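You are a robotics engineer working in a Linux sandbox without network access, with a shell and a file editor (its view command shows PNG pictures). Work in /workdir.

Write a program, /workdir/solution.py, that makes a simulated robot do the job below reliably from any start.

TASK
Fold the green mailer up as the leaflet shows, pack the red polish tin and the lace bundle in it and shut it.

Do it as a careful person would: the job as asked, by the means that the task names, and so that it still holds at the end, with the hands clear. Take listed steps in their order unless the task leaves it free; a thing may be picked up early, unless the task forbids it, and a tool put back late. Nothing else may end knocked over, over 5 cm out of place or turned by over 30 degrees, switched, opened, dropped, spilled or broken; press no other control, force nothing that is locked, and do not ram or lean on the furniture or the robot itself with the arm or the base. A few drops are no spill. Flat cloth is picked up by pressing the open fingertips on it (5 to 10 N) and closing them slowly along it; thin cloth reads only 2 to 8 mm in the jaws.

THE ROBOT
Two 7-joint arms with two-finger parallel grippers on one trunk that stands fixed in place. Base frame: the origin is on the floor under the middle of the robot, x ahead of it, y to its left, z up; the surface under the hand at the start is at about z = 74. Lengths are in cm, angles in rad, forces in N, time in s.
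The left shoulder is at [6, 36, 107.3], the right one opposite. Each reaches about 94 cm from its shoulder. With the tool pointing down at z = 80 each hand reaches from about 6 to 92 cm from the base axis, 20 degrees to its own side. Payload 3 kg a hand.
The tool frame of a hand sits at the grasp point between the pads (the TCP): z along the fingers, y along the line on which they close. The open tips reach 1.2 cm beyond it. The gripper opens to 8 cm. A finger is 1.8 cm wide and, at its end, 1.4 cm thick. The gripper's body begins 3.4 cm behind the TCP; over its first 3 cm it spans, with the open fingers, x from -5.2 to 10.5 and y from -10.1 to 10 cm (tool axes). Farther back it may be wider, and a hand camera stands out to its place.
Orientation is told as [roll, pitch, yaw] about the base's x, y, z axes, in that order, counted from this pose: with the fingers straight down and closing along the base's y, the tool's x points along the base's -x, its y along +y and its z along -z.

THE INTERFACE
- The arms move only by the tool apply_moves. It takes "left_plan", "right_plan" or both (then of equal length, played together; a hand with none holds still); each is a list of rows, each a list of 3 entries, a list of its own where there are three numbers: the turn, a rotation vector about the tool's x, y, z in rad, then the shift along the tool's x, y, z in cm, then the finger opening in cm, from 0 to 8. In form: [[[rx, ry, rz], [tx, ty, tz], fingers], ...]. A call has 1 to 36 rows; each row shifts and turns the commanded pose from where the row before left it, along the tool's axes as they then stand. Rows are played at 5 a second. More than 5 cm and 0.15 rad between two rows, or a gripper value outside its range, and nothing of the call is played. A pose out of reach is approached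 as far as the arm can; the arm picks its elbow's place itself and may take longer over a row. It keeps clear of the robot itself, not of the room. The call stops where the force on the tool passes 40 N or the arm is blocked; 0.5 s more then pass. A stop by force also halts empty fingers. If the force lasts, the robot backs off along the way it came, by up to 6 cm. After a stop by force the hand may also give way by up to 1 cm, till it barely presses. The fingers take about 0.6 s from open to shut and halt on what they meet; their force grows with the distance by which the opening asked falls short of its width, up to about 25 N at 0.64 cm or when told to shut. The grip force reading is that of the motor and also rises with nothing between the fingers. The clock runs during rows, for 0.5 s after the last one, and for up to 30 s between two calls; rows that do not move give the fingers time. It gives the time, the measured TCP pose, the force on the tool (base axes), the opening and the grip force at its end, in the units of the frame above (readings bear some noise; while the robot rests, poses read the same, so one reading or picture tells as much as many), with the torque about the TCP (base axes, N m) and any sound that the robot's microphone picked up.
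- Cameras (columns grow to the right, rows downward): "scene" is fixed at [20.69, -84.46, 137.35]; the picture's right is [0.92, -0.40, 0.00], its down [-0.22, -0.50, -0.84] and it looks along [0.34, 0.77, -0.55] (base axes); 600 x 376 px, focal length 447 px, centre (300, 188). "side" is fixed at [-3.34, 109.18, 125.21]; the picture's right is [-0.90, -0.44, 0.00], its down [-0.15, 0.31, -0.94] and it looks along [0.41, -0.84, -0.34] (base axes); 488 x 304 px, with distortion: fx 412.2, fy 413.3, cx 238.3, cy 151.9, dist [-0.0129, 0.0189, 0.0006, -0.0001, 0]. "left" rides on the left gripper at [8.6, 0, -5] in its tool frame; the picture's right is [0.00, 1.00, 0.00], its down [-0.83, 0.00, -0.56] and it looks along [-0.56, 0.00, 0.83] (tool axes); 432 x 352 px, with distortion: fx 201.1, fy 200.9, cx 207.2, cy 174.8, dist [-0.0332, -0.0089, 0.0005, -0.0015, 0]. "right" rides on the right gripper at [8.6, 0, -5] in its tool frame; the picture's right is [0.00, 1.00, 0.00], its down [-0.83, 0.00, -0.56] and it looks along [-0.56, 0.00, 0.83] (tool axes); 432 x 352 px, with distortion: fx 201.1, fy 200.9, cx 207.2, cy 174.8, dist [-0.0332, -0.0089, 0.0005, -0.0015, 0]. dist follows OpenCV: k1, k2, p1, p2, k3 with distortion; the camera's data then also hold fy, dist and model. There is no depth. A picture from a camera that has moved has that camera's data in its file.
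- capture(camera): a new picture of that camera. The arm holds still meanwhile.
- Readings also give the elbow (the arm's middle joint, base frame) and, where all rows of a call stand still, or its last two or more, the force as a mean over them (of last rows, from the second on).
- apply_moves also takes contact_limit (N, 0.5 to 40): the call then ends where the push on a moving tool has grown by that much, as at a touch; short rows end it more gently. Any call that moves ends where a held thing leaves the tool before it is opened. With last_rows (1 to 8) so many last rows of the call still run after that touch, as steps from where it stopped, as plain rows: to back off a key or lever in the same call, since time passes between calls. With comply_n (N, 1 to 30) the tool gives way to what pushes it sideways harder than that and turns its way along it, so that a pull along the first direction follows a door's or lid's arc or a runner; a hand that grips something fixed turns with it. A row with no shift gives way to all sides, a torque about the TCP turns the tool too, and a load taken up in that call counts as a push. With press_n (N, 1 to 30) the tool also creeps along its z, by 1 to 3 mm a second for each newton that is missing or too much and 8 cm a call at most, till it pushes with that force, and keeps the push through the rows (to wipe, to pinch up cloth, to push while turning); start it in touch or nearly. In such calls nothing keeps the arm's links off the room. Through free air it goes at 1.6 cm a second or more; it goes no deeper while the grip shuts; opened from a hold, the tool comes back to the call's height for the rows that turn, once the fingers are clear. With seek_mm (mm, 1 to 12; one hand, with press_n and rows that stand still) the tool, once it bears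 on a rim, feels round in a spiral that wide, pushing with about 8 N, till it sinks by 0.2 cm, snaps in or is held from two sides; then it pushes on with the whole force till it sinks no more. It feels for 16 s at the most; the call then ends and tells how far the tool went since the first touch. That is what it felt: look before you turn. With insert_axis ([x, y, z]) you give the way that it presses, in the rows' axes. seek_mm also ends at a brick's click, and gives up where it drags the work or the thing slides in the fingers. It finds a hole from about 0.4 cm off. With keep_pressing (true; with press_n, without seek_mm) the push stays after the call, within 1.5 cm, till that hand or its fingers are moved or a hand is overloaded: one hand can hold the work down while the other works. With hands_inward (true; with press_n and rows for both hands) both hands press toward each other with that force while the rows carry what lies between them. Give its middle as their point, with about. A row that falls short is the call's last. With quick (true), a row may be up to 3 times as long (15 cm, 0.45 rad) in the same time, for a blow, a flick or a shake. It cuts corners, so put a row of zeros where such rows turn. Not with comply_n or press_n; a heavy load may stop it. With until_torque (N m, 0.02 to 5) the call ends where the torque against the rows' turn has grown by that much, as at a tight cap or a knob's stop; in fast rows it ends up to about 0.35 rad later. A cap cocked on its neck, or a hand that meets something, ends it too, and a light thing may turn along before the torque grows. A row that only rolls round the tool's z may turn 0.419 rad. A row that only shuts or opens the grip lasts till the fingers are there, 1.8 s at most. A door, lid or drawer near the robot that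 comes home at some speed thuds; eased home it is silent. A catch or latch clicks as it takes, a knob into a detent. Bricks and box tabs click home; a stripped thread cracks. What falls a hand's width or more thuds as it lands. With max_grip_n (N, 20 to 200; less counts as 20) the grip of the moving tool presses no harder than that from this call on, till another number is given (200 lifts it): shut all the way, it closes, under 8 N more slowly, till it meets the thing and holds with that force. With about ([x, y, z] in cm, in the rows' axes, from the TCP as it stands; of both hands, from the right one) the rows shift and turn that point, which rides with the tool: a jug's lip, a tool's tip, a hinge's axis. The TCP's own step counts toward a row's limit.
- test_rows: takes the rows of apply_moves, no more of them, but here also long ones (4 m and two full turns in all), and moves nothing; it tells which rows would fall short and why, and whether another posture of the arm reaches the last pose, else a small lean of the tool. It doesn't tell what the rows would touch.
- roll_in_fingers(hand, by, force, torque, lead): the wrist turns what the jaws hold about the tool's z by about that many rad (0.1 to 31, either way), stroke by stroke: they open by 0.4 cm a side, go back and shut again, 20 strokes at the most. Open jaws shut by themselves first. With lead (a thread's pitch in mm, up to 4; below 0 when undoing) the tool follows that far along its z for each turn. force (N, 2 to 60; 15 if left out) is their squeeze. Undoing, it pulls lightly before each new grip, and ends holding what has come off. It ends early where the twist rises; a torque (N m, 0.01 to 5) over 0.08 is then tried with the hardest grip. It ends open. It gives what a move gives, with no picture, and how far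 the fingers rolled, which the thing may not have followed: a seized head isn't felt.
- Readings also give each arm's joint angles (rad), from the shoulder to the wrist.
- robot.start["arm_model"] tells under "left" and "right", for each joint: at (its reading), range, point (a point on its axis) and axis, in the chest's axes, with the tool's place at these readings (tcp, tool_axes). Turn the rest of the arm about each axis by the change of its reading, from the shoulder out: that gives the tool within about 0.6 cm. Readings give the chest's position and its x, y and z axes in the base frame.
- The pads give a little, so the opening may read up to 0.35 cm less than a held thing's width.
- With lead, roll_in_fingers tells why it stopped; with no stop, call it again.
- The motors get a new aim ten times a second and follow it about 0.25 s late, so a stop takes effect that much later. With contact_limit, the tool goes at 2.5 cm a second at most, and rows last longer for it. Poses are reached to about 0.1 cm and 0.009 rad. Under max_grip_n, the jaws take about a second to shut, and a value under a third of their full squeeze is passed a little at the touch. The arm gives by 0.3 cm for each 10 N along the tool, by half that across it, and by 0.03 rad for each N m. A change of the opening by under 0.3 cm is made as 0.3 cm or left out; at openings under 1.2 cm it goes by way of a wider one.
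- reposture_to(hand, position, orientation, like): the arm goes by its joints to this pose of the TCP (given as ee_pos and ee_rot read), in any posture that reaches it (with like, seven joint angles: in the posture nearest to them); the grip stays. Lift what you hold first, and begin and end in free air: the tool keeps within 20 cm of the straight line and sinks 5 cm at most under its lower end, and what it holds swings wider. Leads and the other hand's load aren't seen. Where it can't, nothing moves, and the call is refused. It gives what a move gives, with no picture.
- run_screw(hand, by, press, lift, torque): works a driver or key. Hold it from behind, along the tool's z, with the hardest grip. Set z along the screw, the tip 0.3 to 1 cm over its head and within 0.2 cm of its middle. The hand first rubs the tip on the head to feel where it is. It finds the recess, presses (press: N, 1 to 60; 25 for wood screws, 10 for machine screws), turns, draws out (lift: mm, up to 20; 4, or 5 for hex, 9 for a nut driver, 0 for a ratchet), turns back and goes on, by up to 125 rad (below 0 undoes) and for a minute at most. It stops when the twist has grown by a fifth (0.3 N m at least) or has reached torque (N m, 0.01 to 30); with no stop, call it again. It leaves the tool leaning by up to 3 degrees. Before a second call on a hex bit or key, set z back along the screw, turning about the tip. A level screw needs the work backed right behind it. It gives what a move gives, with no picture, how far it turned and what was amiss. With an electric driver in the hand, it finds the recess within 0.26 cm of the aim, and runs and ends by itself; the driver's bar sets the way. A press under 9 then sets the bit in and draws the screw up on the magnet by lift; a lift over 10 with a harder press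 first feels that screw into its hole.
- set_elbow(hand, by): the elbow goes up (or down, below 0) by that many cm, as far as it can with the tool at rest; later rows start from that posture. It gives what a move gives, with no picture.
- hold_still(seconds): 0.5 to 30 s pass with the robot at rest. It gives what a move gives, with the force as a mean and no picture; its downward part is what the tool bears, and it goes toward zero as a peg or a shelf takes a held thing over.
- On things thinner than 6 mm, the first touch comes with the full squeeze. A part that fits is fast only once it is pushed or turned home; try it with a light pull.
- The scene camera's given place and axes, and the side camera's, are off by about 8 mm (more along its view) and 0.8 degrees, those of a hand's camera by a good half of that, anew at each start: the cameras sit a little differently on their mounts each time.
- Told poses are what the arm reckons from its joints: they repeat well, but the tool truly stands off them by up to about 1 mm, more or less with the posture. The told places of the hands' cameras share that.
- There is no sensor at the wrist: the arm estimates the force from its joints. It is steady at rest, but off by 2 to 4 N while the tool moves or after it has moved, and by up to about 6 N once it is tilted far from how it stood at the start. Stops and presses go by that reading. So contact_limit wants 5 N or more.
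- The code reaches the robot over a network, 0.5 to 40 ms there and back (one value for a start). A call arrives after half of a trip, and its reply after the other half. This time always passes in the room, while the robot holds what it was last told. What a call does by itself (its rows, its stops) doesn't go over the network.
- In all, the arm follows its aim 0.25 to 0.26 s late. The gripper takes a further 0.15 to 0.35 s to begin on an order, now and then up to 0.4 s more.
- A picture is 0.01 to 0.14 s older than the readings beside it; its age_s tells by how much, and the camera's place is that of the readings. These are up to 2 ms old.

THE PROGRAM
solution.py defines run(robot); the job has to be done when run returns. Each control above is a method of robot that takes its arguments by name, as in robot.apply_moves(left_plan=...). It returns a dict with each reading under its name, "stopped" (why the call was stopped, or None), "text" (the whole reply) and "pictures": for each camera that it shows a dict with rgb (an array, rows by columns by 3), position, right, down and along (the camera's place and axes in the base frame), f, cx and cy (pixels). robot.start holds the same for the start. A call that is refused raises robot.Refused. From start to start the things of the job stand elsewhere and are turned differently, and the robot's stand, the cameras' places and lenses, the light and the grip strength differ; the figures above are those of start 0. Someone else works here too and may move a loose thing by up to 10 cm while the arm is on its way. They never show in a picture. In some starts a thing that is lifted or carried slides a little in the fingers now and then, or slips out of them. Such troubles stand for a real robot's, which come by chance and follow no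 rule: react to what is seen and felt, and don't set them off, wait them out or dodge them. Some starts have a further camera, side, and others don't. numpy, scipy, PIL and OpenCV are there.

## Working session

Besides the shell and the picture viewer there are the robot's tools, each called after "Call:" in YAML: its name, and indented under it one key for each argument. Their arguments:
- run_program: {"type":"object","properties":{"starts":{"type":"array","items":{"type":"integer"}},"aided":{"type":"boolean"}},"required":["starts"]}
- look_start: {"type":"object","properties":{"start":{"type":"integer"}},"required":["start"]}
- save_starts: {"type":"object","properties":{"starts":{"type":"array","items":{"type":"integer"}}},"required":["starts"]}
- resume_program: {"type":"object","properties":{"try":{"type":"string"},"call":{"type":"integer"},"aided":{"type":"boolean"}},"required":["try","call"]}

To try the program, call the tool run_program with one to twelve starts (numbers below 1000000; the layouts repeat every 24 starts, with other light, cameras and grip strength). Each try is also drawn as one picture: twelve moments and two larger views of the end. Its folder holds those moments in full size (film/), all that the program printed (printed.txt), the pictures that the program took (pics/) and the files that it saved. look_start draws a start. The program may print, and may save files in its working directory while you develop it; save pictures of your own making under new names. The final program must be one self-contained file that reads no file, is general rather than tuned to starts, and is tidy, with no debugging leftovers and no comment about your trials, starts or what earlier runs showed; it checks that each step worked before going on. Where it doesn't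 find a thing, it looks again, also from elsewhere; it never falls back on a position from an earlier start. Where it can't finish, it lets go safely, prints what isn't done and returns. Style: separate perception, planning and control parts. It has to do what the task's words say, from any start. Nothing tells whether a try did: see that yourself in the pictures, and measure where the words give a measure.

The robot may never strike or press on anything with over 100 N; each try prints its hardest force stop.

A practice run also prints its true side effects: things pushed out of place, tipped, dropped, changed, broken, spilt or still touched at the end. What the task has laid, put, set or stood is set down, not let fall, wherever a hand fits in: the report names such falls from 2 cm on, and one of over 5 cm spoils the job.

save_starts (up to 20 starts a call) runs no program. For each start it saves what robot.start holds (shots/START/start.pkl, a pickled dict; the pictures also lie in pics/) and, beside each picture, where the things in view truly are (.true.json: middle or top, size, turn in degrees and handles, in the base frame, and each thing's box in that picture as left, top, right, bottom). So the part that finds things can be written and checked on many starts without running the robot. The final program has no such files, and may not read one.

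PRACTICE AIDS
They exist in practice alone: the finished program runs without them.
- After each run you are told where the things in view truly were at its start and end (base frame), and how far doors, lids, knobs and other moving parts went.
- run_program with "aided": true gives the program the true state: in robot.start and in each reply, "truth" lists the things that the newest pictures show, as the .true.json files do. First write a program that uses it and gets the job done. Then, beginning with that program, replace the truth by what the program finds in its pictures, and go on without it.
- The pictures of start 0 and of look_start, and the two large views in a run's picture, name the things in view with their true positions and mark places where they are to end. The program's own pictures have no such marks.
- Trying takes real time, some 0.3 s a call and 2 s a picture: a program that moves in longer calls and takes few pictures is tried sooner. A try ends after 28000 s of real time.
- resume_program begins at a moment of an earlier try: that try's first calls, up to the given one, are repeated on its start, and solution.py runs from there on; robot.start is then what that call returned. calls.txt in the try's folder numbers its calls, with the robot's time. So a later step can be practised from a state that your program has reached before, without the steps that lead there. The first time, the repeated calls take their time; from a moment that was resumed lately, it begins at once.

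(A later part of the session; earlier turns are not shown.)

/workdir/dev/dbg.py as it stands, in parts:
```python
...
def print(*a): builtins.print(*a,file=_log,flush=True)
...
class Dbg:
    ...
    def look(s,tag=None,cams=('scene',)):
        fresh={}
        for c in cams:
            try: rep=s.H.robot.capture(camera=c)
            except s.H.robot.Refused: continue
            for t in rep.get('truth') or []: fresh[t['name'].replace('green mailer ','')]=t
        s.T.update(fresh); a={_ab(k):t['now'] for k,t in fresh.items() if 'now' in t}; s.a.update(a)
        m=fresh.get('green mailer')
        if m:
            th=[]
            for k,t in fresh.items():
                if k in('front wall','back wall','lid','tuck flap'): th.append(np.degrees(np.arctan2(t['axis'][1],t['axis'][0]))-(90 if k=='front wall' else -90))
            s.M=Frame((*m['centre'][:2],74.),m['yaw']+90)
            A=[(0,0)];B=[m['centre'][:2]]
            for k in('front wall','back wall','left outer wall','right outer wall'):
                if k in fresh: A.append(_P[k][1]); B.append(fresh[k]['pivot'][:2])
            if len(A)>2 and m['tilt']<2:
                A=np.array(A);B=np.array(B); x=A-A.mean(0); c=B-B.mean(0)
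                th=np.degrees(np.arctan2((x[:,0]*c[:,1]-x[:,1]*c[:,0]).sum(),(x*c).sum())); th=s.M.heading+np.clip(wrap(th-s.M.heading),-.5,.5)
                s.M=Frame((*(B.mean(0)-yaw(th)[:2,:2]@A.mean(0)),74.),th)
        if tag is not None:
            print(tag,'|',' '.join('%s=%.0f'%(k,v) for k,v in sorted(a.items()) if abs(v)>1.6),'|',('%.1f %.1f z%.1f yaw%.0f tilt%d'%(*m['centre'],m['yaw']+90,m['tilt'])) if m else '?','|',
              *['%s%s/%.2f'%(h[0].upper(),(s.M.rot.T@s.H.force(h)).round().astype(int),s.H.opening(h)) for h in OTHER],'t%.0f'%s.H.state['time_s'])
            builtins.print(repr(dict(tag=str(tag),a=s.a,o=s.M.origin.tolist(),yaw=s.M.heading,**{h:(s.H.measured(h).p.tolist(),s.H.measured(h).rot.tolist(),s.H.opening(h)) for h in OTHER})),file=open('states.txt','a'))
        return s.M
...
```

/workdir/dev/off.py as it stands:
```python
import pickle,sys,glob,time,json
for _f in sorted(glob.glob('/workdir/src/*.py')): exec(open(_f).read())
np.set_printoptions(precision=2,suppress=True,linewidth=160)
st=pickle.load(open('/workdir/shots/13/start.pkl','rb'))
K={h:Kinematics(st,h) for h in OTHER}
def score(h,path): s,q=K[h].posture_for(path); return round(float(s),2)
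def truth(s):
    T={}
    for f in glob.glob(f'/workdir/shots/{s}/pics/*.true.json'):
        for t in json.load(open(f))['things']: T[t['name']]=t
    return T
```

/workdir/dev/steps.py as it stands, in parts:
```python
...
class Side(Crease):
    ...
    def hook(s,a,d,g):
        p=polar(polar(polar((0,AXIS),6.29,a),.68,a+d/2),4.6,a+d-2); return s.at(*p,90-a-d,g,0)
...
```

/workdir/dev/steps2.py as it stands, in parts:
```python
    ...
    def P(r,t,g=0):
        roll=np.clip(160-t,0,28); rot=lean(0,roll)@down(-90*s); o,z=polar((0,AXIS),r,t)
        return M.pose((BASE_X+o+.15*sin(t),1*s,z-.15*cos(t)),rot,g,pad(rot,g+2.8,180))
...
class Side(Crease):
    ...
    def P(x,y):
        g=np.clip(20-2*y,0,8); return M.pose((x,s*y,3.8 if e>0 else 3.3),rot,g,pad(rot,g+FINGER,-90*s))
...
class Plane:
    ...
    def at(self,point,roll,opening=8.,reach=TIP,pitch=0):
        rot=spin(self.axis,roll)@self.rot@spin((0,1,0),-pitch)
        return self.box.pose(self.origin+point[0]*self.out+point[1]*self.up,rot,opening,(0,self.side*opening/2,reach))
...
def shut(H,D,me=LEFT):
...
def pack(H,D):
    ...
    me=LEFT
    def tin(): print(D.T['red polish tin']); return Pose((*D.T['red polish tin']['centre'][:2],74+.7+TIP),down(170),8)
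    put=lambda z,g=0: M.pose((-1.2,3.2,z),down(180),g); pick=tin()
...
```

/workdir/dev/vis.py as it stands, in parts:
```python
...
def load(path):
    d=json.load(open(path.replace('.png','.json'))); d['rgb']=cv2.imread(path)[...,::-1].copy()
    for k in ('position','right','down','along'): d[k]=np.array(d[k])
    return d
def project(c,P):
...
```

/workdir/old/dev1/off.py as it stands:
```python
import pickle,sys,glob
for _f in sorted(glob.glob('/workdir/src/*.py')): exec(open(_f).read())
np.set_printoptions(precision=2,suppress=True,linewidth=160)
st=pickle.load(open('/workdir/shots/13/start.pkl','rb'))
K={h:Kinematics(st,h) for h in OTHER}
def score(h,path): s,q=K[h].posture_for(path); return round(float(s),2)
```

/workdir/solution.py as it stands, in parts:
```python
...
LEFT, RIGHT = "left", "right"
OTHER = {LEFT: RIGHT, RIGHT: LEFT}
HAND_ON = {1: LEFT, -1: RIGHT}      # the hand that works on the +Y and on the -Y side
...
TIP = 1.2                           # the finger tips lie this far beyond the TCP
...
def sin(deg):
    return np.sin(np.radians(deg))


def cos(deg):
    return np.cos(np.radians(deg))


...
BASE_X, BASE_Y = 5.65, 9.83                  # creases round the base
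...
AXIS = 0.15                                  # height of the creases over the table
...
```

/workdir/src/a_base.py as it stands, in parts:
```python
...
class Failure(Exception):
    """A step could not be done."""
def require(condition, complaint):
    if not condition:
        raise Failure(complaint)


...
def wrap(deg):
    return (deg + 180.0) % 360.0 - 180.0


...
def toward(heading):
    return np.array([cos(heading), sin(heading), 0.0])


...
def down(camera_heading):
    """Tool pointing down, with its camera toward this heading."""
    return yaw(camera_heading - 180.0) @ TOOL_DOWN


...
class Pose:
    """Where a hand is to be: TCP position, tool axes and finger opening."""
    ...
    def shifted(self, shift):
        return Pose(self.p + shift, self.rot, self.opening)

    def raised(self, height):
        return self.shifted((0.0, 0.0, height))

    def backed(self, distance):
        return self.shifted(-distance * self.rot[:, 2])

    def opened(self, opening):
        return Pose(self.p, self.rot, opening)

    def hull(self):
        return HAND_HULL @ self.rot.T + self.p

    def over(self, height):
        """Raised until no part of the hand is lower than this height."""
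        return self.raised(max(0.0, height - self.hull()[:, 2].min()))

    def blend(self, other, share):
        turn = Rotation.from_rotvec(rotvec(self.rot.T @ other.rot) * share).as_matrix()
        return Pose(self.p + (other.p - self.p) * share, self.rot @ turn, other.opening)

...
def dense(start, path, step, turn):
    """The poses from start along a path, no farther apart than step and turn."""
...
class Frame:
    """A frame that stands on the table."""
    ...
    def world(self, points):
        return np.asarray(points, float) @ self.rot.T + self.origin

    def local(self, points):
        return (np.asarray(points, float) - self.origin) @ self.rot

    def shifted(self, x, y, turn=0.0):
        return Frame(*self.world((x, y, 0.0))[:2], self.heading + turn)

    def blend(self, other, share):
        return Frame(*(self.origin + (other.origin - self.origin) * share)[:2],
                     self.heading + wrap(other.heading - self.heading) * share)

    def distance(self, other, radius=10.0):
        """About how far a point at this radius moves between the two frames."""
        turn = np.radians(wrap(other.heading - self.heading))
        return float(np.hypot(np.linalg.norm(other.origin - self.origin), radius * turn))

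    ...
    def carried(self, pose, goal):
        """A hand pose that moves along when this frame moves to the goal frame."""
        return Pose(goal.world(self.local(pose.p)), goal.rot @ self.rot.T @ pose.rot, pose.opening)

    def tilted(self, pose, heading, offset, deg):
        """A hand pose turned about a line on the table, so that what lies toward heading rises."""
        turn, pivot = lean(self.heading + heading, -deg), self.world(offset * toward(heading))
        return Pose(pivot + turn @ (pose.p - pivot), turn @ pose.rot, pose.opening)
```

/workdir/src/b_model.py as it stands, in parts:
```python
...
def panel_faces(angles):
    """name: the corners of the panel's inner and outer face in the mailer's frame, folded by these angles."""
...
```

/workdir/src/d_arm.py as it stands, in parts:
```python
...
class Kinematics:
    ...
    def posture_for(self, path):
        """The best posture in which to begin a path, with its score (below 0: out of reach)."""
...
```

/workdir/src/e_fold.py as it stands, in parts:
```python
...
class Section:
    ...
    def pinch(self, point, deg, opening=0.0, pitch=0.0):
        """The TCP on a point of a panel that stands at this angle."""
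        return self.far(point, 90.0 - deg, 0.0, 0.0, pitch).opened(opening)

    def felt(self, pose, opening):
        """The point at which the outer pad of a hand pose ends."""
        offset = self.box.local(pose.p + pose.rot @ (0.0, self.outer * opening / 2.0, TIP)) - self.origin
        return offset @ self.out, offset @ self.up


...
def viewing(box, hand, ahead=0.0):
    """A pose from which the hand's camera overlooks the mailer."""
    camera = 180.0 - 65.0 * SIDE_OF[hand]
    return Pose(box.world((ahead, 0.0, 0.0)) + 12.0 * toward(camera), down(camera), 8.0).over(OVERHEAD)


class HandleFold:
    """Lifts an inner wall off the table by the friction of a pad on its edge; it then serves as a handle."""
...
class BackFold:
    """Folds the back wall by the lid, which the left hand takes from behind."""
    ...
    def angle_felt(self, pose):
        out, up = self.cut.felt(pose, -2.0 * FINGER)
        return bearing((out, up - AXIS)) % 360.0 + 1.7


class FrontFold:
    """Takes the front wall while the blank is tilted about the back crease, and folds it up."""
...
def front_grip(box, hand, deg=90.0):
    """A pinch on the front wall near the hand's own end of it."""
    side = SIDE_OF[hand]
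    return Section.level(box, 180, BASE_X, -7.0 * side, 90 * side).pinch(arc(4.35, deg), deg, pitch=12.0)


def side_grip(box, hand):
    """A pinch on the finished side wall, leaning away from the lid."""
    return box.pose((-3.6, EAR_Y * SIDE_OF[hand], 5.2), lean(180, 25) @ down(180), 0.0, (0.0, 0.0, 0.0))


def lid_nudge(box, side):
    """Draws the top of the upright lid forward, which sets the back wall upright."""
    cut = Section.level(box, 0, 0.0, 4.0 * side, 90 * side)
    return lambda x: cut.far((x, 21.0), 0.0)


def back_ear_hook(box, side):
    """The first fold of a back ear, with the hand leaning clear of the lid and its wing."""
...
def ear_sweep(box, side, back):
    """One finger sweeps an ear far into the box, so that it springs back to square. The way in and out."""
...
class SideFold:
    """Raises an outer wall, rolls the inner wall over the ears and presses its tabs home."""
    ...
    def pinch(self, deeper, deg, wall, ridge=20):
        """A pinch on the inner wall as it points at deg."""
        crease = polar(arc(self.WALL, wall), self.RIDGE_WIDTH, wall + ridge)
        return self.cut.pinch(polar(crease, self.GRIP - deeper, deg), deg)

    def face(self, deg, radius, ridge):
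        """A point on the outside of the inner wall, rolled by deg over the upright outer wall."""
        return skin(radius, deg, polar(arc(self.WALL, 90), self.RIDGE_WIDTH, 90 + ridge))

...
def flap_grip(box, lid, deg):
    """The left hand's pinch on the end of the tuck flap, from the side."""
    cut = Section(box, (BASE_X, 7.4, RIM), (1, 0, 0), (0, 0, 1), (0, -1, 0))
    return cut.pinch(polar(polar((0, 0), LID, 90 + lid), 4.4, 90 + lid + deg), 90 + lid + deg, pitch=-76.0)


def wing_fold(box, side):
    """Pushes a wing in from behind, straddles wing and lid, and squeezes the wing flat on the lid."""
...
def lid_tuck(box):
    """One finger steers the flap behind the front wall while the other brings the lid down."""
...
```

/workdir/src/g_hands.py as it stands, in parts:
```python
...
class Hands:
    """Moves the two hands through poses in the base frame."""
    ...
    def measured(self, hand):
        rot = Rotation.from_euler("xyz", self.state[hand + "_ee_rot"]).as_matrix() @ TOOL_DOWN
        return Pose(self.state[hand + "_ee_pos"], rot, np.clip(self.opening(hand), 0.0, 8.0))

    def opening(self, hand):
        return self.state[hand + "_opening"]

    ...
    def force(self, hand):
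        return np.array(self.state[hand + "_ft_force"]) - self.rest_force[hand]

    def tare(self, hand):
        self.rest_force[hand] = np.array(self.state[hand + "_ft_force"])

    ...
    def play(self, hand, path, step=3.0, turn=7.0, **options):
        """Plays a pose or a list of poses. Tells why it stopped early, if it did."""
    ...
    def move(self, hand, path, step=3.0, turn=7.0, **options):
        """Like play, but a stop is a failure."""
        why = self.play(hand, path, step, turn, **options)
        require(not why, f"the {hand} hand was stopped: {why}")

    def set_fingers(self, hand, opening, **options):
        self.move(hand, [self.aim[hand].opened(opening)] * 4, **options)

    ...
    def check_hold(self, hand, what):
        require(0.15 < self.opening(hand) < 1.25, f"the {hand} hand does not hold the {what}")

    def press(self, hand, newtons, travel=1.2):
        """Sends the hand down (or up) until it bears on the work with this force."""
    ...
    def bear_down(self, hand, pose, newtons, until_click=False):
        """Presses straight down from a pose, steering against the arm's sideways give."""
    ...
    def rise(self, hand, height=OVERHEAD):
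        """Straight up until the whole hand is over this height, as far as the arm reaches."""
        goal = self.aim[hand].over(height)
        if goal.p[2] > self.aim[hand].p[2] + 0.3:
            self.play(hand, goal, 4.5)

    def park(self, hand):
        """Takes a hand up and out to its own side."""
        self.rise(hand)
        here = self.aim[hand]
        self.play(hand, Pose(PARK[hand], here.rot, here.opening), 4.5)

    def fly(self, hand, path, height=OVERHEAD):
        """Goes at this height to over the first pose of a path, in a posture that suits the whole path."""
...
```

```bash
cd /workdir; cat > src/f_place.py <<'E'
# =========================================================================== planning: places

def stroke_work(box):
    """The paths (hand, poses) of a stage of the job, for a mailer at this place."""
    back = BackFold(box)
    return [(LEFT, [back.start] + back.stroke), (RIGHT, [HandleFold(box, -1).grip])]


def front_work(box):
    front, grip = FrontFold(box), HandleFold(box, -1).grip
    return [(RIGHT, [grip, front.tilt(grip, front.TILT)]), (LEFT, [front.catch] + front.lower + front.fold)]


def back_work(box):
    back = BackFold(box)
    return [(LEFT, back.swing(20) + back.slide() + [back.push(5.2, 170)]), (RIGHT, [back.holder]),
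            (RIGHT, [front_grip(box, RIGHT, deg) for deg in (55, 90)]), (LEFT, [FrontFold(box).at(90)])]


def side_work(box, side):
    hand, holder = HAND_ON[side], HAND_ON[-side]
    return [(hand, ear_sweep(box, side, True)[0]), (hand, SideFold(box, side).path()),
            (hand, back_ear_hook(box, side)[0]), (hand, ear_sweep(box, side, False)[0]),
            (holder, [front_grip(box, holder)])]


def closing_work(box):
    return [(LEFT, sum(lid_tuck(box), [])),
            (LEFT, [flap_grip(box, 0, 0).backed(6.0)] + [flap_grip(box, 0, deg) for deg in (0, 55, 110)])
            ] + [(hand, path) for hand, side in SIDE_OF.items()
                 for path in ([side_grip(box, hand)], sum(wing_fold(box, side), []))]


# stage: its work, the place that suits the arms best, and the angles that the mailer has by then
STANDING = {FRONT: 90, BACK: 90}
HALF_DONE = {**STANDING, OUTER[1]: 90, RIDGE[1]: 90, INNER[1]: 90, FRONT_EAR[1]: 90, BACK_EAR[1]: 90}
STAGES = {
    "stroke": (stroke_work, Frame(45, 10, 30), {}),
    "front": (front_work, Frame(45, 10, 25), {}),
    "back": (back_work, Frame(45, 10, 30), {}),
    1: (lambda box: side_work(box, 1), Frame(51, 10, 0), STANDING),
    -1: (lambda box: side_work(box, -1), Frame(54, 7, 5), HALF_DONE),
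    "closing": (closing_work, Frame(51, 7, 0), {**HALF_DONE, OUTER[-1]: 90, RIDGE[-1]: 90, INNER[-1]: 90})}


def footprint(box, angles):
    """Points along the edges of the mailer's panels."""
    corners = [faces[1] for faces in panel_faces(angles).values()]
    return box.world(np.vstack([c + share * (np.roll(c, 1, 0) - c) for c in corners for share in (0, 0.33, 0.67)]))


def grasp(name, place, flipped, offset):
    """The open fingers astride the tin or the lace bundle, offset along it toward the camera."""
    heading = place.heading + 180.0 * flipped
    return Pose(place.origin + offset * toward(heading) + (0.0, 0.0, 0.55 + TIP), down(heading),
                8.0 if name == TIN else 6.0)


class Planner:
    """Chooses where on the table the work is done, so that the arms reach it and keep off the leaflet."""

    GOOD = 0.2      # ease of the arms at which the search ends

    def __init__(self, arms, site):
        self.arms, self.site = arms, site

    def clear(self, path):
        poses = dense(path[0], path + [path[0], path[0].over(OVERHEAD)], 5.0, 20.0)
        return self.site.leaflet_gap(np.vstack([pose.hull() for pose in poses])) > 3.0

    def ease(self, work, needed=0.0):
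        """The worst ease of the arms over some work; below 0 where it cannot be done."""
        if not all(self.clear(path) for _, path in work):
            return -1.0
        worst = 9.0
        for hand, path in work:
            worst = min(worst, self.arms[hand].posture_for([path[0].over(OVERHEAD)] + path)[0])
            if worst < needed:
                break
        return worst

    def place(self, stage, here):
        """Where to do a stage: here if that will do, or else near the place that suits the arms."""
        work, best_place, angles = STAGES[stage]
        grid = itertools.product(range(-6, 13, 3), range(-12, 19, 3), range(-20, 21, 5))
        places = [Frame(*best_place.origin[:2] + (x, y), best_place.heading + turn) for x, y, turn in grid]
        places.sort(key=lambda p: p.distance(best_place, 25.0) + 1.5 * max(0.0, 12.0 - self.site.inset(p.origin)))
        best = (0.0, None)
        for place in [here] * (here.distance(best_place, 25.0) < 12.0) + places:
            if self.site.inset(place.origin) > 7.0 and self.site.leaflet_gap(footprint(place, angles)) > 3.0:
                ease = self.ease(work(place), best[0])
                if ease > best[0]:
                    best = (ease, place)
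                if ease > self.GOOD:
                    break
        require(best[1], "there is no room on the table for the work")
        return best[1]

    def route(self, box, goal, angles):
        """The frames by which the mailer gets to a goal without brushing the leaflet."""
        needed = min(2.5, self.site.leaflet_gap(footprint(box, angles)) - 0.3)
        aside = [Frame(goal.origin[0], goal.origin[1] + y, heading)
                 for y in (0.0, 8.0, 16.0) for heading in (box.heading, box.blend(goal, 0.5).heading)]
        for stops in [[goal]] + [[stop, goal] for stop in aside] + [[a, b, goal] for a, b in zip(aside[::2], aside[1::2])]:
            frames = [a.blend(b, share) for a, b in zip([box] + stops, stops) for share in np.linspace(0.1, 1.0, 10)]
            if all(self.site.leaflet_gap(footprint(frame, angles)) > needed for frame in frames):
                return frames
        raise Failure("the mailer cannot be brought past the leaflet")

    def handle(self, box, route, shunned):
        """The hand and the way (side and camera headings) to take the flat blank, and how far along a route it gets."""
        options = []
        for way in itertools.product((RIGHT, LEFT), (-1, 1), (180, 0), (-90, 90)):
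            hand, fold = way[0], HandleFold(box, *way[1:])
            if SIDE_OF[hand] * (fold.grip.p[1] - fold.holder.p[1]) < -4.0 or self.site.inset(fold.start.p) < -3.0:
                continue
            path = [fold.start, fold.grip]
            ease = self.ease([(OTHER[hand], [fold.holder]), (hand, path)])
            for count in range(len(route), 0, -3) if ease > 0.0 else ():
                drag = path + [box.carried(fold.grip, frame) for frame in route[:count]]
                drag_ease = min(ease, self.ease([(hand, drag)]))
                if drag_ease > 0.05:
                    usual = way[:3] == (RIGHT, -1, 180)
                    merit = count / len(route) + min(drag_ease, 0.25) + 0.3 * usual + 0.1 * (way[3] < 0)
                    options.append((merit - 0.25 * shunned.count(way), way, count))
                    break
            if options and options[-1][0] > 1.55:
                break
        require(options, "neither hand can take the blank")
        return max(options)[1:]

    def busy_points(self, box, places, angles):
        """Points low over the table that the mailer and the hands pass on the way through some stages."""
        points = [footprint(box, angles)]
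        for stage, place in places.items():
            points += [footprint(frame, angles) for frame in self.route(box, place, angles)]
            points += [pose.hull() for _, path in STAGES[stage][0](place) for pose in path]
            box, angles = place, {**angles, **STAGES[stage][2]}
        points = np.vstack(points)
        return points[points[:, 2] < TABLE + 4.5, :2]

    def transfer(self, name, place, target, offsets):
        """The best hand, grasp (flipped, offset) and release pose; target gives one for a hand and a grasp pose."""
        options = []
        hands = sorted(OTHER, key=lambda hand: -SIDE_OF[hand] * place.origin[1])
        for hand, offset, flipped in itertools.product(hands, offsets, (0, 1)):
            pick = grasp(name, place, flipped, offset)
            put = target(hand, pick)
            ease = self.ease([(hand, [pick, pick.raised(9.0), put.raised(8.0), put])])
            options.append((ease, hand, flipped, offset))
            if ease > 0.35:
                break
        require(max(options)[0] > 0.0, f"neither hand can move the {name}")
        return max(options)[1:]

    def parking(self, place, busy):
        """The nearest free place for a loose thing, clear of some points."""
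        spots = np.array(list(itertools.product(range(30, 71, 2), range(-56, 61, 2), (TABLE,))))
        for spot in spots[np.argsort(np.linalg.norm(spots - place.origin, axis=1))]:
            if (self.site.inset(spot) > 8.0 and self.site.leaflet_gap(spot[None]) > 18.0
                    and np.linalg.norm(busy - spot[:2], axis=1).min() > 12.0):
                return spot
        raise Failure("there is no free place on the table")


E
cat > src/h_job.py <<'E'
# =============================================================================== control: the job

class Job:
    """The steps of the job. Each takes hold as it needs to, so that it can be tried again."""

    TRIES = 4
    WIDTH = {TIN: 5.4, LACE: 2.4}

    def __init__(self, robot):
        self.hands = Hands(robot)
        self.eyes = Eyes(robot)
        self.planner, self.places = None, {}
        self.holding = {LEFT: None, RIGHT: None}
        self.handle_ways = []
        self.packed = {}

    @property
    def box(self):
        return self.eyes.box

    def angle(self, name):
        return self.eyes.angles[name]

    def steps(self):
        """(what it achieves, how to do it, whether it is done)"""
        steps = [
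            ("find the things", self.survey, lambda: self.planner),
            ("break the back crease", self.stroke_back_wall, lambda: self.angle(BACK) > 15),
            ("raise the front wall", self.raise_front_wall, lambda: self.angle(FRONT) > 35),
            ("raise the back wall", self.raise_back_wall, lambda: self.angle(BACK) > 78)]
        for side in (1, -1):
            steps += [(f"fold the {HAND_ON[side]} ears in", lambda s=side: self.fold_ears(s),
                       lambda s=side: min(self.angle(FRONT_EAR[s]), self.angle(BACK_EAR[s])) > 60),
                      (f"lock the {HAND_ON[side]} wall", lambda s=side: self.fold_side(s),
                       lambda s=side: self.angle(OUTER[s]) > 83 and self.angle(RIDGE[s]) + self.angle(INNER[s]) > 165)]
        steps += [(f"pack the {name}", lambda n=name: self.pack(n), lambda n=name: n in self.packed)
                  for name in (LACE, TIN)]
        steps += [("fold the tuck flap", self.fold_flap, lambda: self.angle(FLAP) > 35)]
        steps += [(f"fold the {HAND_ON[side]} wing", lambda s=side: self.fold_wing(s),
                   lambda s=side: self.angle(WING[s]) > 86) for side in (1, -1)]
        return steps + [("shut the lid", self.shut_lid, lambda: self.angle(TOP) > 85)]

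    def run(self):
        steps = self.steps()
        for i, (goal, action, done) in enumerate(steps):
            if not self.achieve(goal, action, done):
                print("Not done:", ", ".join(step[0] for step in steps[i:]))
                break
        else:
            print("The mailer is folded, packed and shut.")
        self.let_go()

    def achieve(self, goal, action, done):
        for _ in range(self.TRIES):
            try:
                action()
                if done():
                    return True
                print(f"Trying to {goal}: it did not hold.")
            except Failure as failure:
                print(f"Trying to {goal}: {failure}.")
                self.let_go()
        return False

    # ------------------------------------------------------------------------- looking and holding

    def look(self, hand, *doubtful, **expected):
        """Measures the mailer from a free hand's usual place of view."""
        ahead = 6.0 if self.angle(BACK) < 60 else 0.0
        self.hands.fly(hand, [viewing(self.box, hand, ahead)])
        self.eyes.track(doubtful)

    def survey(self):
        for hand in OTHER:
            self.hands.park(hand)
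        self.eyes.survey(self.hands)
        planner, place, self.places = Planner(self.hands.arm, self.eyes.site), self.box, {}
        for stage in STAGES:
            place = self.places[stage] = planner.place(stage, place)
        self.planner = planner

    def release(self, hand):
        """Opens a hand a little, draws it back and parks it."""
        hands, self.holding[hand] = self.hands, None
        if hands.aim[hand].hull()[:, 2].min() < OVERHEAD - 3.0:
            pose = hands.aim[hand].opened(max(3.0, min(8.0, hands.opening(hand) + 0.7)))
            hands.play(hand, [pose] * 3 + [pose.backed(4.5)], 1.0)
        hands.park(hand)

    def let_go(self):
        for hand in sorted(OTHER, key=lambda hand: self.holding[hand] is not None):
            self.release(hand)

    def bear_on(self, hand, pose, newtons):
        """Holds the flat blank down with the finger tips."""
        self.hands.move(hand, pose.raised(0.8), 1.0)
        self.hands.tare(hand)
        self.hands.move(hand, pose, 0.2)
        self.hands.press(hand, newtons)
        self.holding[hand] = "base"

    def drag(self, hand, frames):
        """Slides the mailer through some frames by what the hand holds of it."""
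        box, grip = self.box, self.hands.aim[hand]
        if frames and box.distance(frames[-1]) > 2.0:
            path = [box.carried(grip.raised(0.4), frame) for frame in [box] + frames]
            self.hands.move(hand, path + [box.carried(grip, frames[-1])], 1.5, 4.0)
            self.eyes.box = frames[-1]
            self.hands.check_hold(hand, "mailer")

    def drag_to(self, hand, stage):
        self.drag(hand, self.planner.route(self.box, self.places[stage], self.eyes.angles))

    # --------------------------------------------------------------------------- front and back walls

    def hold_handle(self, stage):
        """Has the right hand hold the blank by its right inner wall, at the place for a stage."""
        for _ in range(4):
            if self.holding[RIGHT] == "handle":
                return self.drag_to(RIGHT, stage)
            self.let_go()
            self.look(LEFT if self.box.origin[1] > 0 else RIGHT, INNER[1], INNER[-1])
            self.make_room(stage)
            route = self.planner.route(self.box, self.places[stage], self.eyes.angles)
            way, count = self.planner.handle(self.box, route, self.handle_ways)
            self.handle_ways.append(way)
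            self.take_handle(*way)
            self.handle_ways.remove(way)
            self.drag(way[0], route[:count])
            self.holding[way[0]] = "handle" if way[:3] == (RIGHT, -1, 180) and count == len(route) else "blank"
        raise Failure("the blank did not get to its place")

    def take_handle(self, hand, side, *cameras):
        hands, holder = self.hands, OTHER[hand]
        fold = HandleFold(self.box, side, *cameras)
        hands.park(hand)
        hands.fly(holder, [fold.holder])
        hands.fly(hand, [fold.start, fold.grip])
        hands.move(hand, fold.start.raised(12.0))
        for _ in range(3):
            hands.move(holder, fold.holder.raised(2.5))
            seen = self.box
            self.eyes.track()
            require(self.box.distance(seen) < 3.0, "the blank has been moved")
            fold = HandleFold(self.box, side, *cameras)
            if self.box.distance(seen) < 0.5:
                break
        self.bear_on(holder, fold.holder, 14.0)
        self.eyes.track()
        fold = HandleFold(self.box, side, *cameras)
        if panel_faces(self.eyes.angles)[INNER[side]][1, :, 2].max() < 1.8:
            self.lift_edge(hand, fold)
        else:
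            hands.move(hand, [fold.at(1.5, 4.0, 5.0), fold.at(1.5, 0.8, 8.0), fold.rise[1], fold.rise[-1]], 0.7)
        hands.move(hand, fold.close, 0.7)
        hands.pinch(hand, fold.grip, INNER[side])
        self.holding[hand] = "blank"
        self.eyes.expect({OUTER[side]: 5, RIDGE[side]: 18, INNER[side]: 30})
        hands.move(holder, hands.aim[holder].backed(5.0))
        self.release(holder)

    def lift_edge(self, hand, fold):
        """The first stroke finds the edge and leaves it ajar; the second gets the pad under it."""
        hands = self.hands
        hands.move(hand, fold.start, 1.5)
        hands.tare(hand)
        hands.move(hand, [fold.at(0.9, 0.3), fold.at(0.9, -0.2), fold.at(0.9, -0.2)], 0.15)
        floor = fold.cut.felt(hands.measured(hand), 8.0)[1] - 0.08
        hands.move(hand, [fold.at(0.9, floor), fold.at(-0.4, floor)], 0.2)
        hands.move(hand, [fold.at(-0.45, 0.6), fold.at(-0.6, 1.5)], 0.4)
        edge = fold.cut.felt(hands.measured(hand), 8.0)[0] - fold.EDGE
        hands.move(hand, [fold.at(edge + 0.8, 1.5), fold.at(edge + 0.8, floor)], 0.5)
        hands.press(OTHER[hand], 20.0)
        hands.move(hand, fold.at(edge - 0.18, floor), 0.2)
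        hands.move(hand, [pose.shifted(edge * fold.cut.box.rot @ fold.cut.out) for pose in fold.rise], 0.5)

    def stroke_back_wall(self):
        """Tilts the blank so that a pad gets under the tuck flap, and swings lid and back wall up once."""
        hands = self.hands
        self.hold_handle("stroke")
        self.look(LEFT)
        fold, grip = BackFold(self.box), hands.aim[RIGHT]
        hands.fly(LEFT, [fold.start] + fold.stroke)
        hands.move(LEFT, [fold.start.raised(3.0), fold.start], 2.5)
        hands.tare(RIGHT)
        hands.move(RIGHT, fold.tilt(grip), 0.7, 2.0)
        hands.move(LEFT, fold.stroke[0], 0.7)
        hands.move(RIGHT, grip, 0.4, 1.5)
        hands.press(RIGHT, 15.0, 2.0)
        hands.move(LEFT, fold.stroke[1:], 1.5)
        hands.move(LEFT, fold.unhook, 2.0)
        hands.move(RIGHT, grip)
        self.eyes.expect({BACK: 33})
        self.look(LEFT, BACK)

    def raise_front_wall(self):
        hands = self.hands
        self.hold_handle("front")
        self.look(LEFT)
        fold, grip = FrontFold(self.box), hands.aim[RIGHT]
        ready = fold.catch.opened(5.0)
        hands.fly(LEFT, [ready.backed(6.0), fold.catch] + fold.lower + fold.fold)
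        hands.move(RIGHT, [fold.tilt(grip, deg) for deg in range(6, fold.TILT + 1, 6)], 1.0, 3.0)
        hands.move(LEFT, ready.backed(6.0))
        hands.move(LEFT, ready, 1.0)
        try:
            hands.pinch(LEFT, fold.catch, FRONT)
        except Failure:
            self.release(LEFT)
            hands.move(RIGHT, [fold.tilt(grip, deg) for deg in range(fold.TILT, -1, -6)], 1.0, 3.0)
            raise
        free = hands.aim[RIGHT].opened(5.0)
        hands.move(RIGHT, [free] * 3 + [free.backed(5.0), free.backed(5.0).shifted(self.box.rot @ (0, -8, 6))], 2.0)
        self.holding = {LEFT: FRONT, RIGHT: None}
        hands.move(LEFT, fold.lower, 1.0)
        hands.move(LEFT, fold.fold + fold.fold[-2::-1] + [fold.at(60)])
        self.eyes.expect({FRONT: 57, OUTER[-1]: 2, RIDGE[-1]: 11, INNER[-1]: 23})
        self.drag_to(LEFT, "back")
        free = hands.aim[LEFT].opened(4.0)
        hands.move(LEFT, [free] * 3 + [free.backed(5.0)])
        self.holding[LEFT] = None
        self.look(LEFT, FRONT)

    def raise_back_wall(self):
        """Presses the back wall far over, so that it springs back to upright."""
        hands = self.hands
        self.look(LEFT, BACK)
        holder = BackFold(self.box).holder
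        hands.fly(RIGHT, [holder])
        hands.move(RIGHT, holder.raised(5.0))
        self.bear_on(RIGHT, holder, 16.0)
        self.eyes.expect({OUTER[-1]: 0, RIDGE[-1]: 0, INNER[-1]: 0})
        self.eyes.track()
        fold = BackFold(self.box)
        begin = self.angle(BACK) + 0.7 * self.angle(TOP) - 13.0
        start, swing, slide = fold.push(fold.LEVER + 2.0, begin), fold.swing(begin), fold.slide()
        hands.fly(LEFT, [start] + swing + slide + [fold.push(5.2, 170)])
        hands.move(LEFT, start)
        hands.tare(LEFT)
        self.eyes.expect({BACK: 85})
        hands.move(LEFT, swing, 2.0)
        hands.move(LEFT, slide, 1.2)
        for deg in range(140, 181, 4):
            if hands.play(LEFT, fold.push(5.2, deg), 0.25) or np.linalg.norm(hands.force(LEFT)) > 33.0:
                break
            if fold.angle_felt(hands.measured(LEFT)) > 153.0:
                break
        hands.move(LEFT, [fold.push(5.2, back) for back in range(deg - 8, 132, -8)] + slide[-1:], 0.7)
        hands.move(LEFT, slide[::-1] + [fold.push(fold.LEVER - 1.8, deg) for deg in range(126, 66, -6)]
                   + [fold.push(fold.LEVER + 3.0, 70)])
        hands.move(RIGHT, hands.aim[RIGHT].backed(8.0), 2.0)
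        self.release(RIGHT)
        self.eyes.expect({BACK_EAR[1]: -20, BACK_EAR[-1]: -20, RIDGE[-1]: 6, INNER[-1]: 8})
        self.look(LEFT, BACK)

    # ------------------------------------------------------------------------------------ side walls

    def hold_front(self, hand, stage):
        """Has a hand hold the front wall upright, at the place for a stage."""
        hands = self.hands
        if self.holding[hand] != FRONT:
            self.let_go()
            self.look(hand, FRONT)
            self.make_room(stage)
            deg = min(self.angle(FRONT), 90.0)
            grip = front_grip(self.box, hand, deg)
            upright = [front_grip(self.box, hand, at) for at in np.linspace(deg, 90.0, 5)]
            hands.fly(hand, [grip.opened(4.0).backed(5.0)] + upright
                      + [front_grip(self.places[stage], hand)])
            hands.move(hand, grip.opened(4.0).backed(5.0))
            hands.move(hand, grip.opened(4.0), 1.0)
            hands.pinch(hand, grip, FRONT)
            self.holding[hand] = FRONT
            hands.move(hand, upright)
            self.eyes.expect({FRONT: 90})
        self.drag_to(hand, stage)

    def fold_ears(self, side):
        hands, hand = self.hands, HAND_ON[side]
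        self.hold_front(OTHER[hand], side)
        self.look(hand)
        if self.angle(BACK_EAR[side]) < 40:
            self.sweep(hand, *back_ear_hook(self.box, side))
            self.eyes.expect({BACK_EAR[side]: 55})
        self.sweep(hand, *ear_sweep(self.box, side, False))
        self.sweep(hand, *ear_sweep(self.box, side, True))
        self.eyes.expect({FRONT_EAR[side]: 82, BACK_EAR[side]: 80})
        self.look(hand, BACK, FRONT_EAR[side], BACK_EAR[side])

    def sweep(self, hand, way_in, way_out):
        self.hands.fly(hand, way_in)
        self.hands.move(hand, way_in[0])
        self.hands.move(hand, way_in[1], 1.5)
        self.hands.move(hand, way_in[2:], 0.8)
        self.hands.move(hand, way_out, 1.2)

    def right_back_wall(self, hand):
        for reach in (4.0, 2.0):
            if self.angle(BACK) < 85:
                nudge = lid_nudge(self.box, SIDE_OF[hand])
                behind = nudge(panel_faces(self.eyes.angles)[FLAP][..., 0].max() + 1.0)
                self.hands.fly(hand, [behind, nudge(reach)])
                self.hands.move(hand, [behind, nudge(reach), nudge(9.0)], 1.0)
                self.eyes.expect({BACK: 88})
                self.look(hand, BACK)

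    def fold_side(self, side):
        hands, hand, holder = self.hands, HAND_ON[side], HAND_ON[-side]
        self.hold_front(holder, side)
        self.look(hand)
        self.right_back_wall(hand)
        fold, grip = SideFold(self.box, side), hands.aim[holder]
        hands.fly(hand, fold.path())
        hands.move(hand, [fold.hook[0].raised(3.0), fold.hook[0]], 2.5)
        pivot, tilt = (SIDE_EDGE, 8.0) if side > 0 else (BASE_Y + AXIS, 11.0)
        hands.move(holder, self.box.tilted(grip, 90 * side, -pivot, tilt), 1.0, 3.0)
        hands.move(hand, fold.hook[1], 1.0)
        hands.move(holder, grip, 1.0, 3.0)
        hands.move(hand, fold.close, 1.0)
        hands.pinch(hand, fold.grip, INNER[side])
        hands.move(hand, fold.crease, 1.0)
        hands.move(hand, fold.lift, 1.5)
        hands.check_hold(hand, INNER[side])
        hands.move(hand, fold.bend + fold.swap, 0.7)
        hands.move(hand, fold.level, 0.5)
        hands.move(hand, fold.straddle, 0.7)
        hands.move(hand, [pose for pose in fold.roll for _ in range(3)], 0.4)
        self.eyes.expect({OUTER[side]: 90, RIDGE[side]: 89, INNER[side]: 91, FRONT_EAR[side]: 90, BACK_EAR[side]: 90})
        self.lock_side(hand, fold.clamp)
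        self.look(hand, OUTER[side], RIDGE[side], INNER[side])

    def lock_side(self, hand, clamp):
        """Squeezes the rolled wall flat and presses it down with the palm until its tabs click."""
        hands = self.hands
        hands.clicked = False
        for _ in range(4):
            hands.move(hand, [clamp.opened(1.5)] + [clamp.opened(0.0)] * 6, 0.3)
            hands.move(hand, [clamp] * 5)
            hands.tare(hand)
            hands.bear_down(hand, clamp, 30.0, until_click=True)
            if hands.clicked:
                break
            hands.play(hand, [hands.aim[hand].opened(2.0)] * 3)
            hands.move(hand, clamp.opened(2.0), 0.3)
        hands.play(hand, [hands.aim[hand].opened(3.0)] * 4)
        hands.bear_down(hand, clamp, 26.0)
        hands.move(hand, hands.aim[hand].raised(6.0), 1.0)

    # ------------------------------------------------------------------------------------ loose things

    def make_room(self, stage):
        """Sets the tin and the lace bundle aside if they lie in the way of this stage or a later one."""
        stages = list(self.places)
        ahead = {later: self.places[later] for later in stages[stages.index(stage):]}
        busy = self.planner.busy_points(self.box, ahead, self.eyes.angles)
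        if stage == stages[0]:
            hands_at = [HandleFold(self.box, side, camera).grip.hull() for side in (1, -1) for camera in (0, 180)]
            busy = np.vstack([busy] + [hull[hull[:, 2] < TABLE + 6.0, :2] for hull in hands_at])
        for name, other in ((LACE, TIN), (TIN, LACE)):
            place = self.eyes.things[name]
            if name not in self.packed and np.linalg.norm(busy - place.origin[:2], axis=1).min() < 8.0:
                spot = self.planner.parking(place, np.vstack([busy, self.eyes.things[other].origin[:2]]))
                hand, offset = self.pick(name, lambda hand, pick: pick.shifted(spot - place.origin), (0.0, 3.0))
                grip = self.hands.aim[hand].shifted(spot - self.eyes.things[name].origin)
                self.carry(hand, name, [self.hands.aim[hand].raised(4.0), grip.raised(4.0), grip.raised(1.0)])
                self.set_down(hand, name, grip.raised(0.1))
                self.eyes.things[name] = Frame(*spot[:2], place.heading)
                self.eyes.find(name, hand)
                self.hands.park(hand)

    def pick(self, name, target, offsets):
        """Grips a loose thing where it is seen at the last moment. Tells the hand and the offset of its grip."""
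        hands = self.hands
        for _ in range(4):
            place = self.eyes.things[name]
            if name == TIN:
                place = Frame(*place.origin[:2], 180.0)
            hand, flipped, offset = self.planner.transfer(name, place, target, offsets)
            grip = grasp(name, place, flipped, offset)
            hands.park(OTHER[hand])
            hands.fly(hand, [grip, grip.raised(9.0), target(hand, grip).raised(8.0)])
            for height, speed in ((12.0, 4.0), (3.0, 2.0), (3.0, 2.0), (0.0, 0.5)):
                if hands.play(hand, grip.raised(height), speed, **({} if height else {"contact_limit": 10.0})):
                    break
                seen = self.eyes.find(name, hand)
                if not seen:
                    self.search(name)
                    break
                seen = Frame(*seen.origin[:2], place.heading + (name == LACE) * wrap(2 * (seen.heading - place.heading)) / 2)
                if seen.distance(place, 3.0) > (0.6 if height == 0.0 else 12.0):
                    break
                place, grip = seen, grasp(name, seen, flipped, offset)
            else:
                hands.move(hand, [grip] + [grip.opened(0.0)] * 3, max_grip_n=20.0)
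                if abs(hands.opening(hand) - self.WIDTH[name]) < 0.6:
                    self.holding[hand] = name
                    return hand, offset
                hands.set_fingers(hand, grip.opening, max_grip_n=200.0)
            hands.move(hand, hands.aim[hand].raised(8.0), 2.0)
        raise Failure(f"the {name} could not be gripped")

    def search(self, name):
        self.let_go()
        self.eyes.search(name, self.hands)

    def carry(self, hand, name, path):
        self.hands.move(hand, path, 2.0, 6.0)
        if abs(self.hands.opening(hand) - self.WIDTH[name]) > 0.8:
            self.search(name)
            raise Failure(f"the {name} slipped out of the fingers")

    def set_down(self, hand, name, pose):
        hands = self.hands
        hands.move(hand, pose, 0.4, contact_limit=12.0)
        free = hands.aim[hand].opened(self.WIDTH[name] + 0.7)
        hands.move(hand, [free] * 4 + [free.raised(8.0)], 1.0, max_grip_n=200.0)
        self.holding[hand] = None

    def pack(self, name):
        """The hand's body stays over the rim and off the lid; so the lace bundle goes in aslant, held near its end."""
        self.let_go()
        self.look(LEFT)

        def slot(hand):
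            side = -self.packed[LACE] if name == TIN else SIDE_OF[hand]
            return self.box.shifted(-1.2, 3.4 * side, 180) if name == TIN else self.box.shifted(0.25, 3.2 * side, 180 - 29 * side)

        def target(hand, pick):
            return grasp(name, slot(hand), 0, 3.0 * (name == LACE)).raised(2.2 - 0.55)

        hand, _ = self.pick(name, target, (3.0 * (name == LACE),))
        grip, place = self.hands.aim[hand], self.eyes.things[name]
        put = target(hand, grip).opened(0.0)
        outside = put.raised(7.5).shifted(self.box.rot @ (-4.0, 5.0 * SIDE_OF[hand], 0.0))
        self.carry(hand, name, [grip.raised(9.0), outside, put.raised(5.6)])
        self.set_down(hand, name, put)
        self.eyes.things[name] = slot(hand)
        seen = self.eyes.find(name, hand, CARD)
        require(seen and np.all(np.abs(self.box.local(seen.origin)[:2]) < (3.0, 7.0)), f"the {name} is not in the box")
        self.packed[name] = int(np.sign(self.box.local(seen.origin)[1]))
        self.hands.park(hand)

    # --------------------------------------------------------------------------------------------- lid

    def hold_side(self, hand):
        hands = self.hands
        if self.holding[hand] != "side":
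            self.let_go()
            self.look(hand)
            grip = side_grip(self.box, hand)
            hands.fly(hand, [grip.backed(4.0), grip])
            hands.move(hand, grip.opened(3.5).backed(4.0))
            hands.move(hand, grip.opened(3.5), 1.0)
            hands.pinch(hand, grip, "side wall")
            self.holding[hand] = "side"
        self.drag_to(hand, "closing")

    def fold_flap(self):
        hands = self.hands
        self.hold_side(RIGHT)
        self.look(LEFT, FLAP)
        begin = self.angle(FLAP)
        grip = flap_grip(self.box, self.angle(BACK) - 90.0 + self.angle(TOP), begin)
        fold = [flap_grip(self.box, 0.0, deg) for deg in np.arange(108.0, begin, -8.0)[::-1]]
        hands.fly(LEFT, [grip.opened(4.0).backed(6.0)] + fold)
        hands.move(LEFT, grip.opened(4.0).backed(6.0))
        hands.move(LEFT, grip.opened(4.0), 1.5)
        hands.pinch(LEFT, grip, FLAP)
        self.eyes.expect({FLAP: 50})
        hands.move(LEFT, fold, 1.0, 8.0)
        hands.move(LEFT, fold[:-9:-1])
        free = hands.aim[LEFT].opened(4.0)
        hands.move(LEFT, [free] * 3 + [free.backed(9.0)])
        self.look(LEFT, FLAP)

    def fold_wing(self, side):
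        hands, hand = self.hands, HAND_ON[side]
        self.hold_side(OTHER[hand])
        self.look(hand, WING[side])
        push, straddle, squeeze = wing_fold(self.box, side)
        hands.fly(hand, push + straddle + squeeze)
        hands.move(hand, push[0])
        self.eyes.expect({WING[side]: 95})
        hands.move(hand, push[1:] + straddle, 0.7)
        hands.move(hand, [pose for pose in squeeze for _ in range(3)], 0.5)
        hands.move(hand, squeeze[-2::-1] + straddle[-1:], 0.7)
        hands.move(hand, straddle[-1].backed(6.0))
        self.look(hand, WING[side])

    def shut_lid(self):
        hands = self.hands
        self.let_go()
        self.look(LEFT, TOP)
        steer, lower = lid_tuck(self.box)
        hands.fly(LEFT, steer + lower)
        hands.move(LEFT, steer[0])
        hands.tare(LEFT)
        self.eyes.expect({TOP: 90, FLAP: 90, WING[1]: 90, WING[-1]: 90})
        hands.move(LEFT, [pose for pose in steer[1:] for _ in range(2)], 0.6)
        hands.move(LEFT, lower, 0.4)
        hands.bear_down(LEFT, lower[-1], 18.0)
        hands.move(LEFT, hands.aim[LEFT].raised(1.5), 0.3)
        self.look(LEFT, TOP)


def run(robot):
    Job(robot).run()
E
cat > src/c_site.py <<'E'
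class Site:
    """The table's top (least and greatest x and y) and the frame at the foot of the leaflet's face."""

    LEAFLET_HALF, LEAFLET_DEPTH, LEAFLET_HEIGHT, LEAFLET_LEAN = 21.0, 19.3, 26.5, 22.0

    def __init__(self, low, high, leaflet):
        self.low, self.high, self.leaflet = np.array(low, float), np.array(high, float), leaflet

    def inset(self, point):
        """How far a point lies inside the table's edges."""
        return float(min(*(point[:2] - self.low), *(self.high - point[:2])))

    def leaflet_gap(self, points):
        """How near the nearest of some points comes to the leaflet."""
        x, y, z = self.leaflet.local(points).T
        gaps = np.array([z * sin(self.LEAFLET_LEAN) - x * cos(self.LEAFLET_LEAN), x - self.LEAFLET_DEPTH,
                         np.abs(y) - self.LEAFLET_HALF, z - self.LEAFLET_HEIGHT])
        return float((np.linalg.norm(np.maximum(gaps, 0.0), axis=0) + np.minimum(gaps.max(axis=0), 0.0)).min())


E
python3 - <<'E'
exec(open('/workdir/dev/off.py').read())
sys.path.insert(0,'dev'); from vis import load,project
ims=[]
for s in (13,4,11,16):
    T=truth(s); L=T['leaflet']; F=Frame(*L['centre'][:2],L['yaw']+90); print(L)
    c=load(f'shots/{s}/pics/000_scene.png'); im=c['rgb'][...,::-1].copy()
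    for X,Z,col in ((-9.65,0,(0,0,255)),(9.65,0,(255,0,0)),(0,26.5,(0,255,0)),(4,26.5,(0,255,255))):
        uv=project(c,F.world([(X,-21,Z),(X,21,Z)])).astype(int); cv2.line(im,tuple(uv[0]),tuple(uv[1]),col,1)
    ims.append(im)
cv2.imwrite('tmp/a.png',np.vstack([np.hstack(ims[:2]),np.hstack(ims[2:])]))
E
```

```text
{'name': 'leaflet', 'centre': [84.8, -32.5, 87.3], 'size': [42.0, 19.3, 26.5], 'yaw': -77.0, 'tilt': 0, 'foot_top_z': [74.0, 100.5], 'box': [-54, 177, 21, 271]}
{'name': 'leaflet', 'centre': [93.4, -29.8, 87.3], 'size': [42.0, 19.3, 26.5], 'yaw': -100.0, 'tilt': 0, 'foot_top_z': [74.0, 100.5], 'box': [-48, 273, 6, 331]}
{'name': 'leaflet', 'centre': [86.5, -22.2, 87.3], 'size': [42.0, 19.3, 26.5], 'yaw': -96.0, 'tilt': 0, 'foot_top_z': [74.0, 100.5], 'box': [-53, 217, 85, 362]}
{'name': 'leaflet', 'centre': [65.7, -38.3, 87.3], 'size': [42.0, 19.3, 26.5], 'yaw': -72.0, 'tilt': 0, 'foot_top_z': [74.0, 100.5], 'box': [-54, 132, -12, 198]}
```

View /workdir/tmp/a.png

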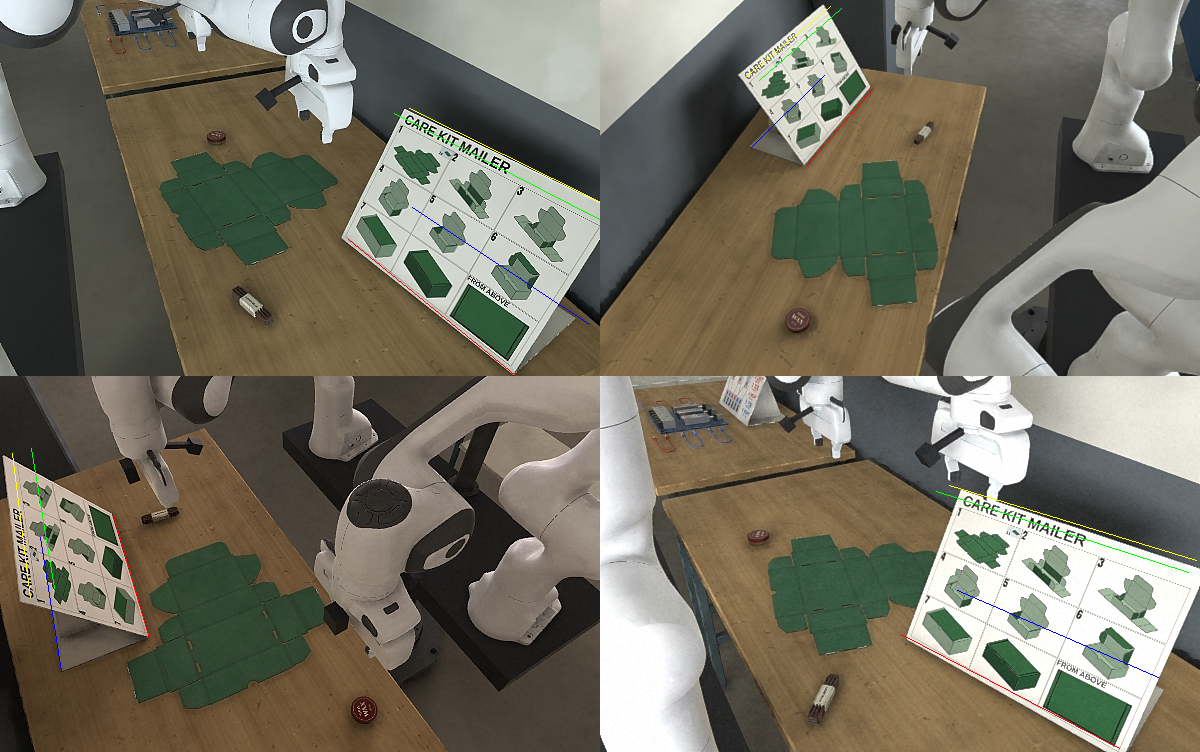

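```bash
cd /workdir; sed -i 's/21.0, 19.3, 26.5, 22.0/21.0, 19.3, 26.5, 27.0/' src/c_site.py
python3 - <<'E'
exec(open('/workdir/dev/off.py').read())
XE=[26,21,23.5,20,43.5,27.5,32.5,25,21,26.5,23.5,37.5,27.5,30,37.5,37.5,21,26,26,25,35,27.5,36,25]
D={}
for s in range(24):
    T=truth(s); D[s]=(T['green mailer']['centre'][:2],XE[s],[*T['leaflet']['centre'][:2],T['leaflet']['yaw']+90])
open('dev/layouts.py','w').write('LAYOUTS='+repr(D)+'''
def true_site(s):
    c,xe,L=LAYOUTS[s]; return Site((xe,-58),(xe+70,60),Frame(*L).shifted(-9.65,0))
''')
E
cat > tmp/plan.py <<'E'
exec(open('/workdir/dev/off.py').read()); exec(open('/workdir/dev/layouts.py').read())
from multiprocessing import Pool
fs=lambda f:'(%.0f,%.0f,%.0f)'%(*f.origin[:2],f.heading)
def f(s):
    t=time.time(); T=truth(s); m=T['green mailer']; box=Frame(*m['centre'][:2],wrap(m['yaw']+90)); P=Planner(K,true_site(s)); out='%d %s'%(s,fs(box)); places={}; p=box
    try:
        for stg in STAGES:
            q=p; p=places[stg]=P.place(stg,p); out+=' %s%.2f'%(fs(p) if p is not q else '=',P.ease(STAGES[stg][0](p)))
        b=box
        for k in range(4):
            r=P.route(b,places['stroke'],{}); way,n=P.handle(b,r,[]); out+=' | %s %d/%d'%(way,n,len(r)); b=r[n-1]
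            if n==len(r) and way[:3]==(RIGHT,-1,180): break
        busy=P.busy_points(box,places,{})
        for n in ('red polish tin','lace bundle'):
            c=np.array(T[n]['centre']); d=np.linalg.norm(busy-c[:2],axis=1).min(); out+=' %.0f'%d
            if d<8: out+='->%s'%P.parking(Frame(*c[:2],0),busy)[:2]
    except Failure as e: out+=' FAIL '+str(e)
    return out+' %.0fs'%(time.time()-t)
with Pool() as P:
    for r in P.imap(f,range(24)): print(r.replace("'",'').replace(', ',','))
E
export OMP_NUM_THREADS=1; time python3 tmp/plan.py
```

```text
Traceback (most recent call last):
  File "<stdin>", line 5, in <module>
KeyError: 'leaflet'
Traceback (most recent call last):
  File "/workdir/tmp/plan.py", line 1, in <module>
    exec(open('/workdir/dev/off.py').read()); exec(open('/workdir/dev/layouts.py').read())
                                                   ~~~~^^^^^^^^^^^^^^^^^^^^^^^^^^^
FileNotFoundError: [Errno 2] No such file or directory: '/workdir/dev/layouts.py'

real	0m0.421s
user	0m0.385s
sys	0m0.036s
```

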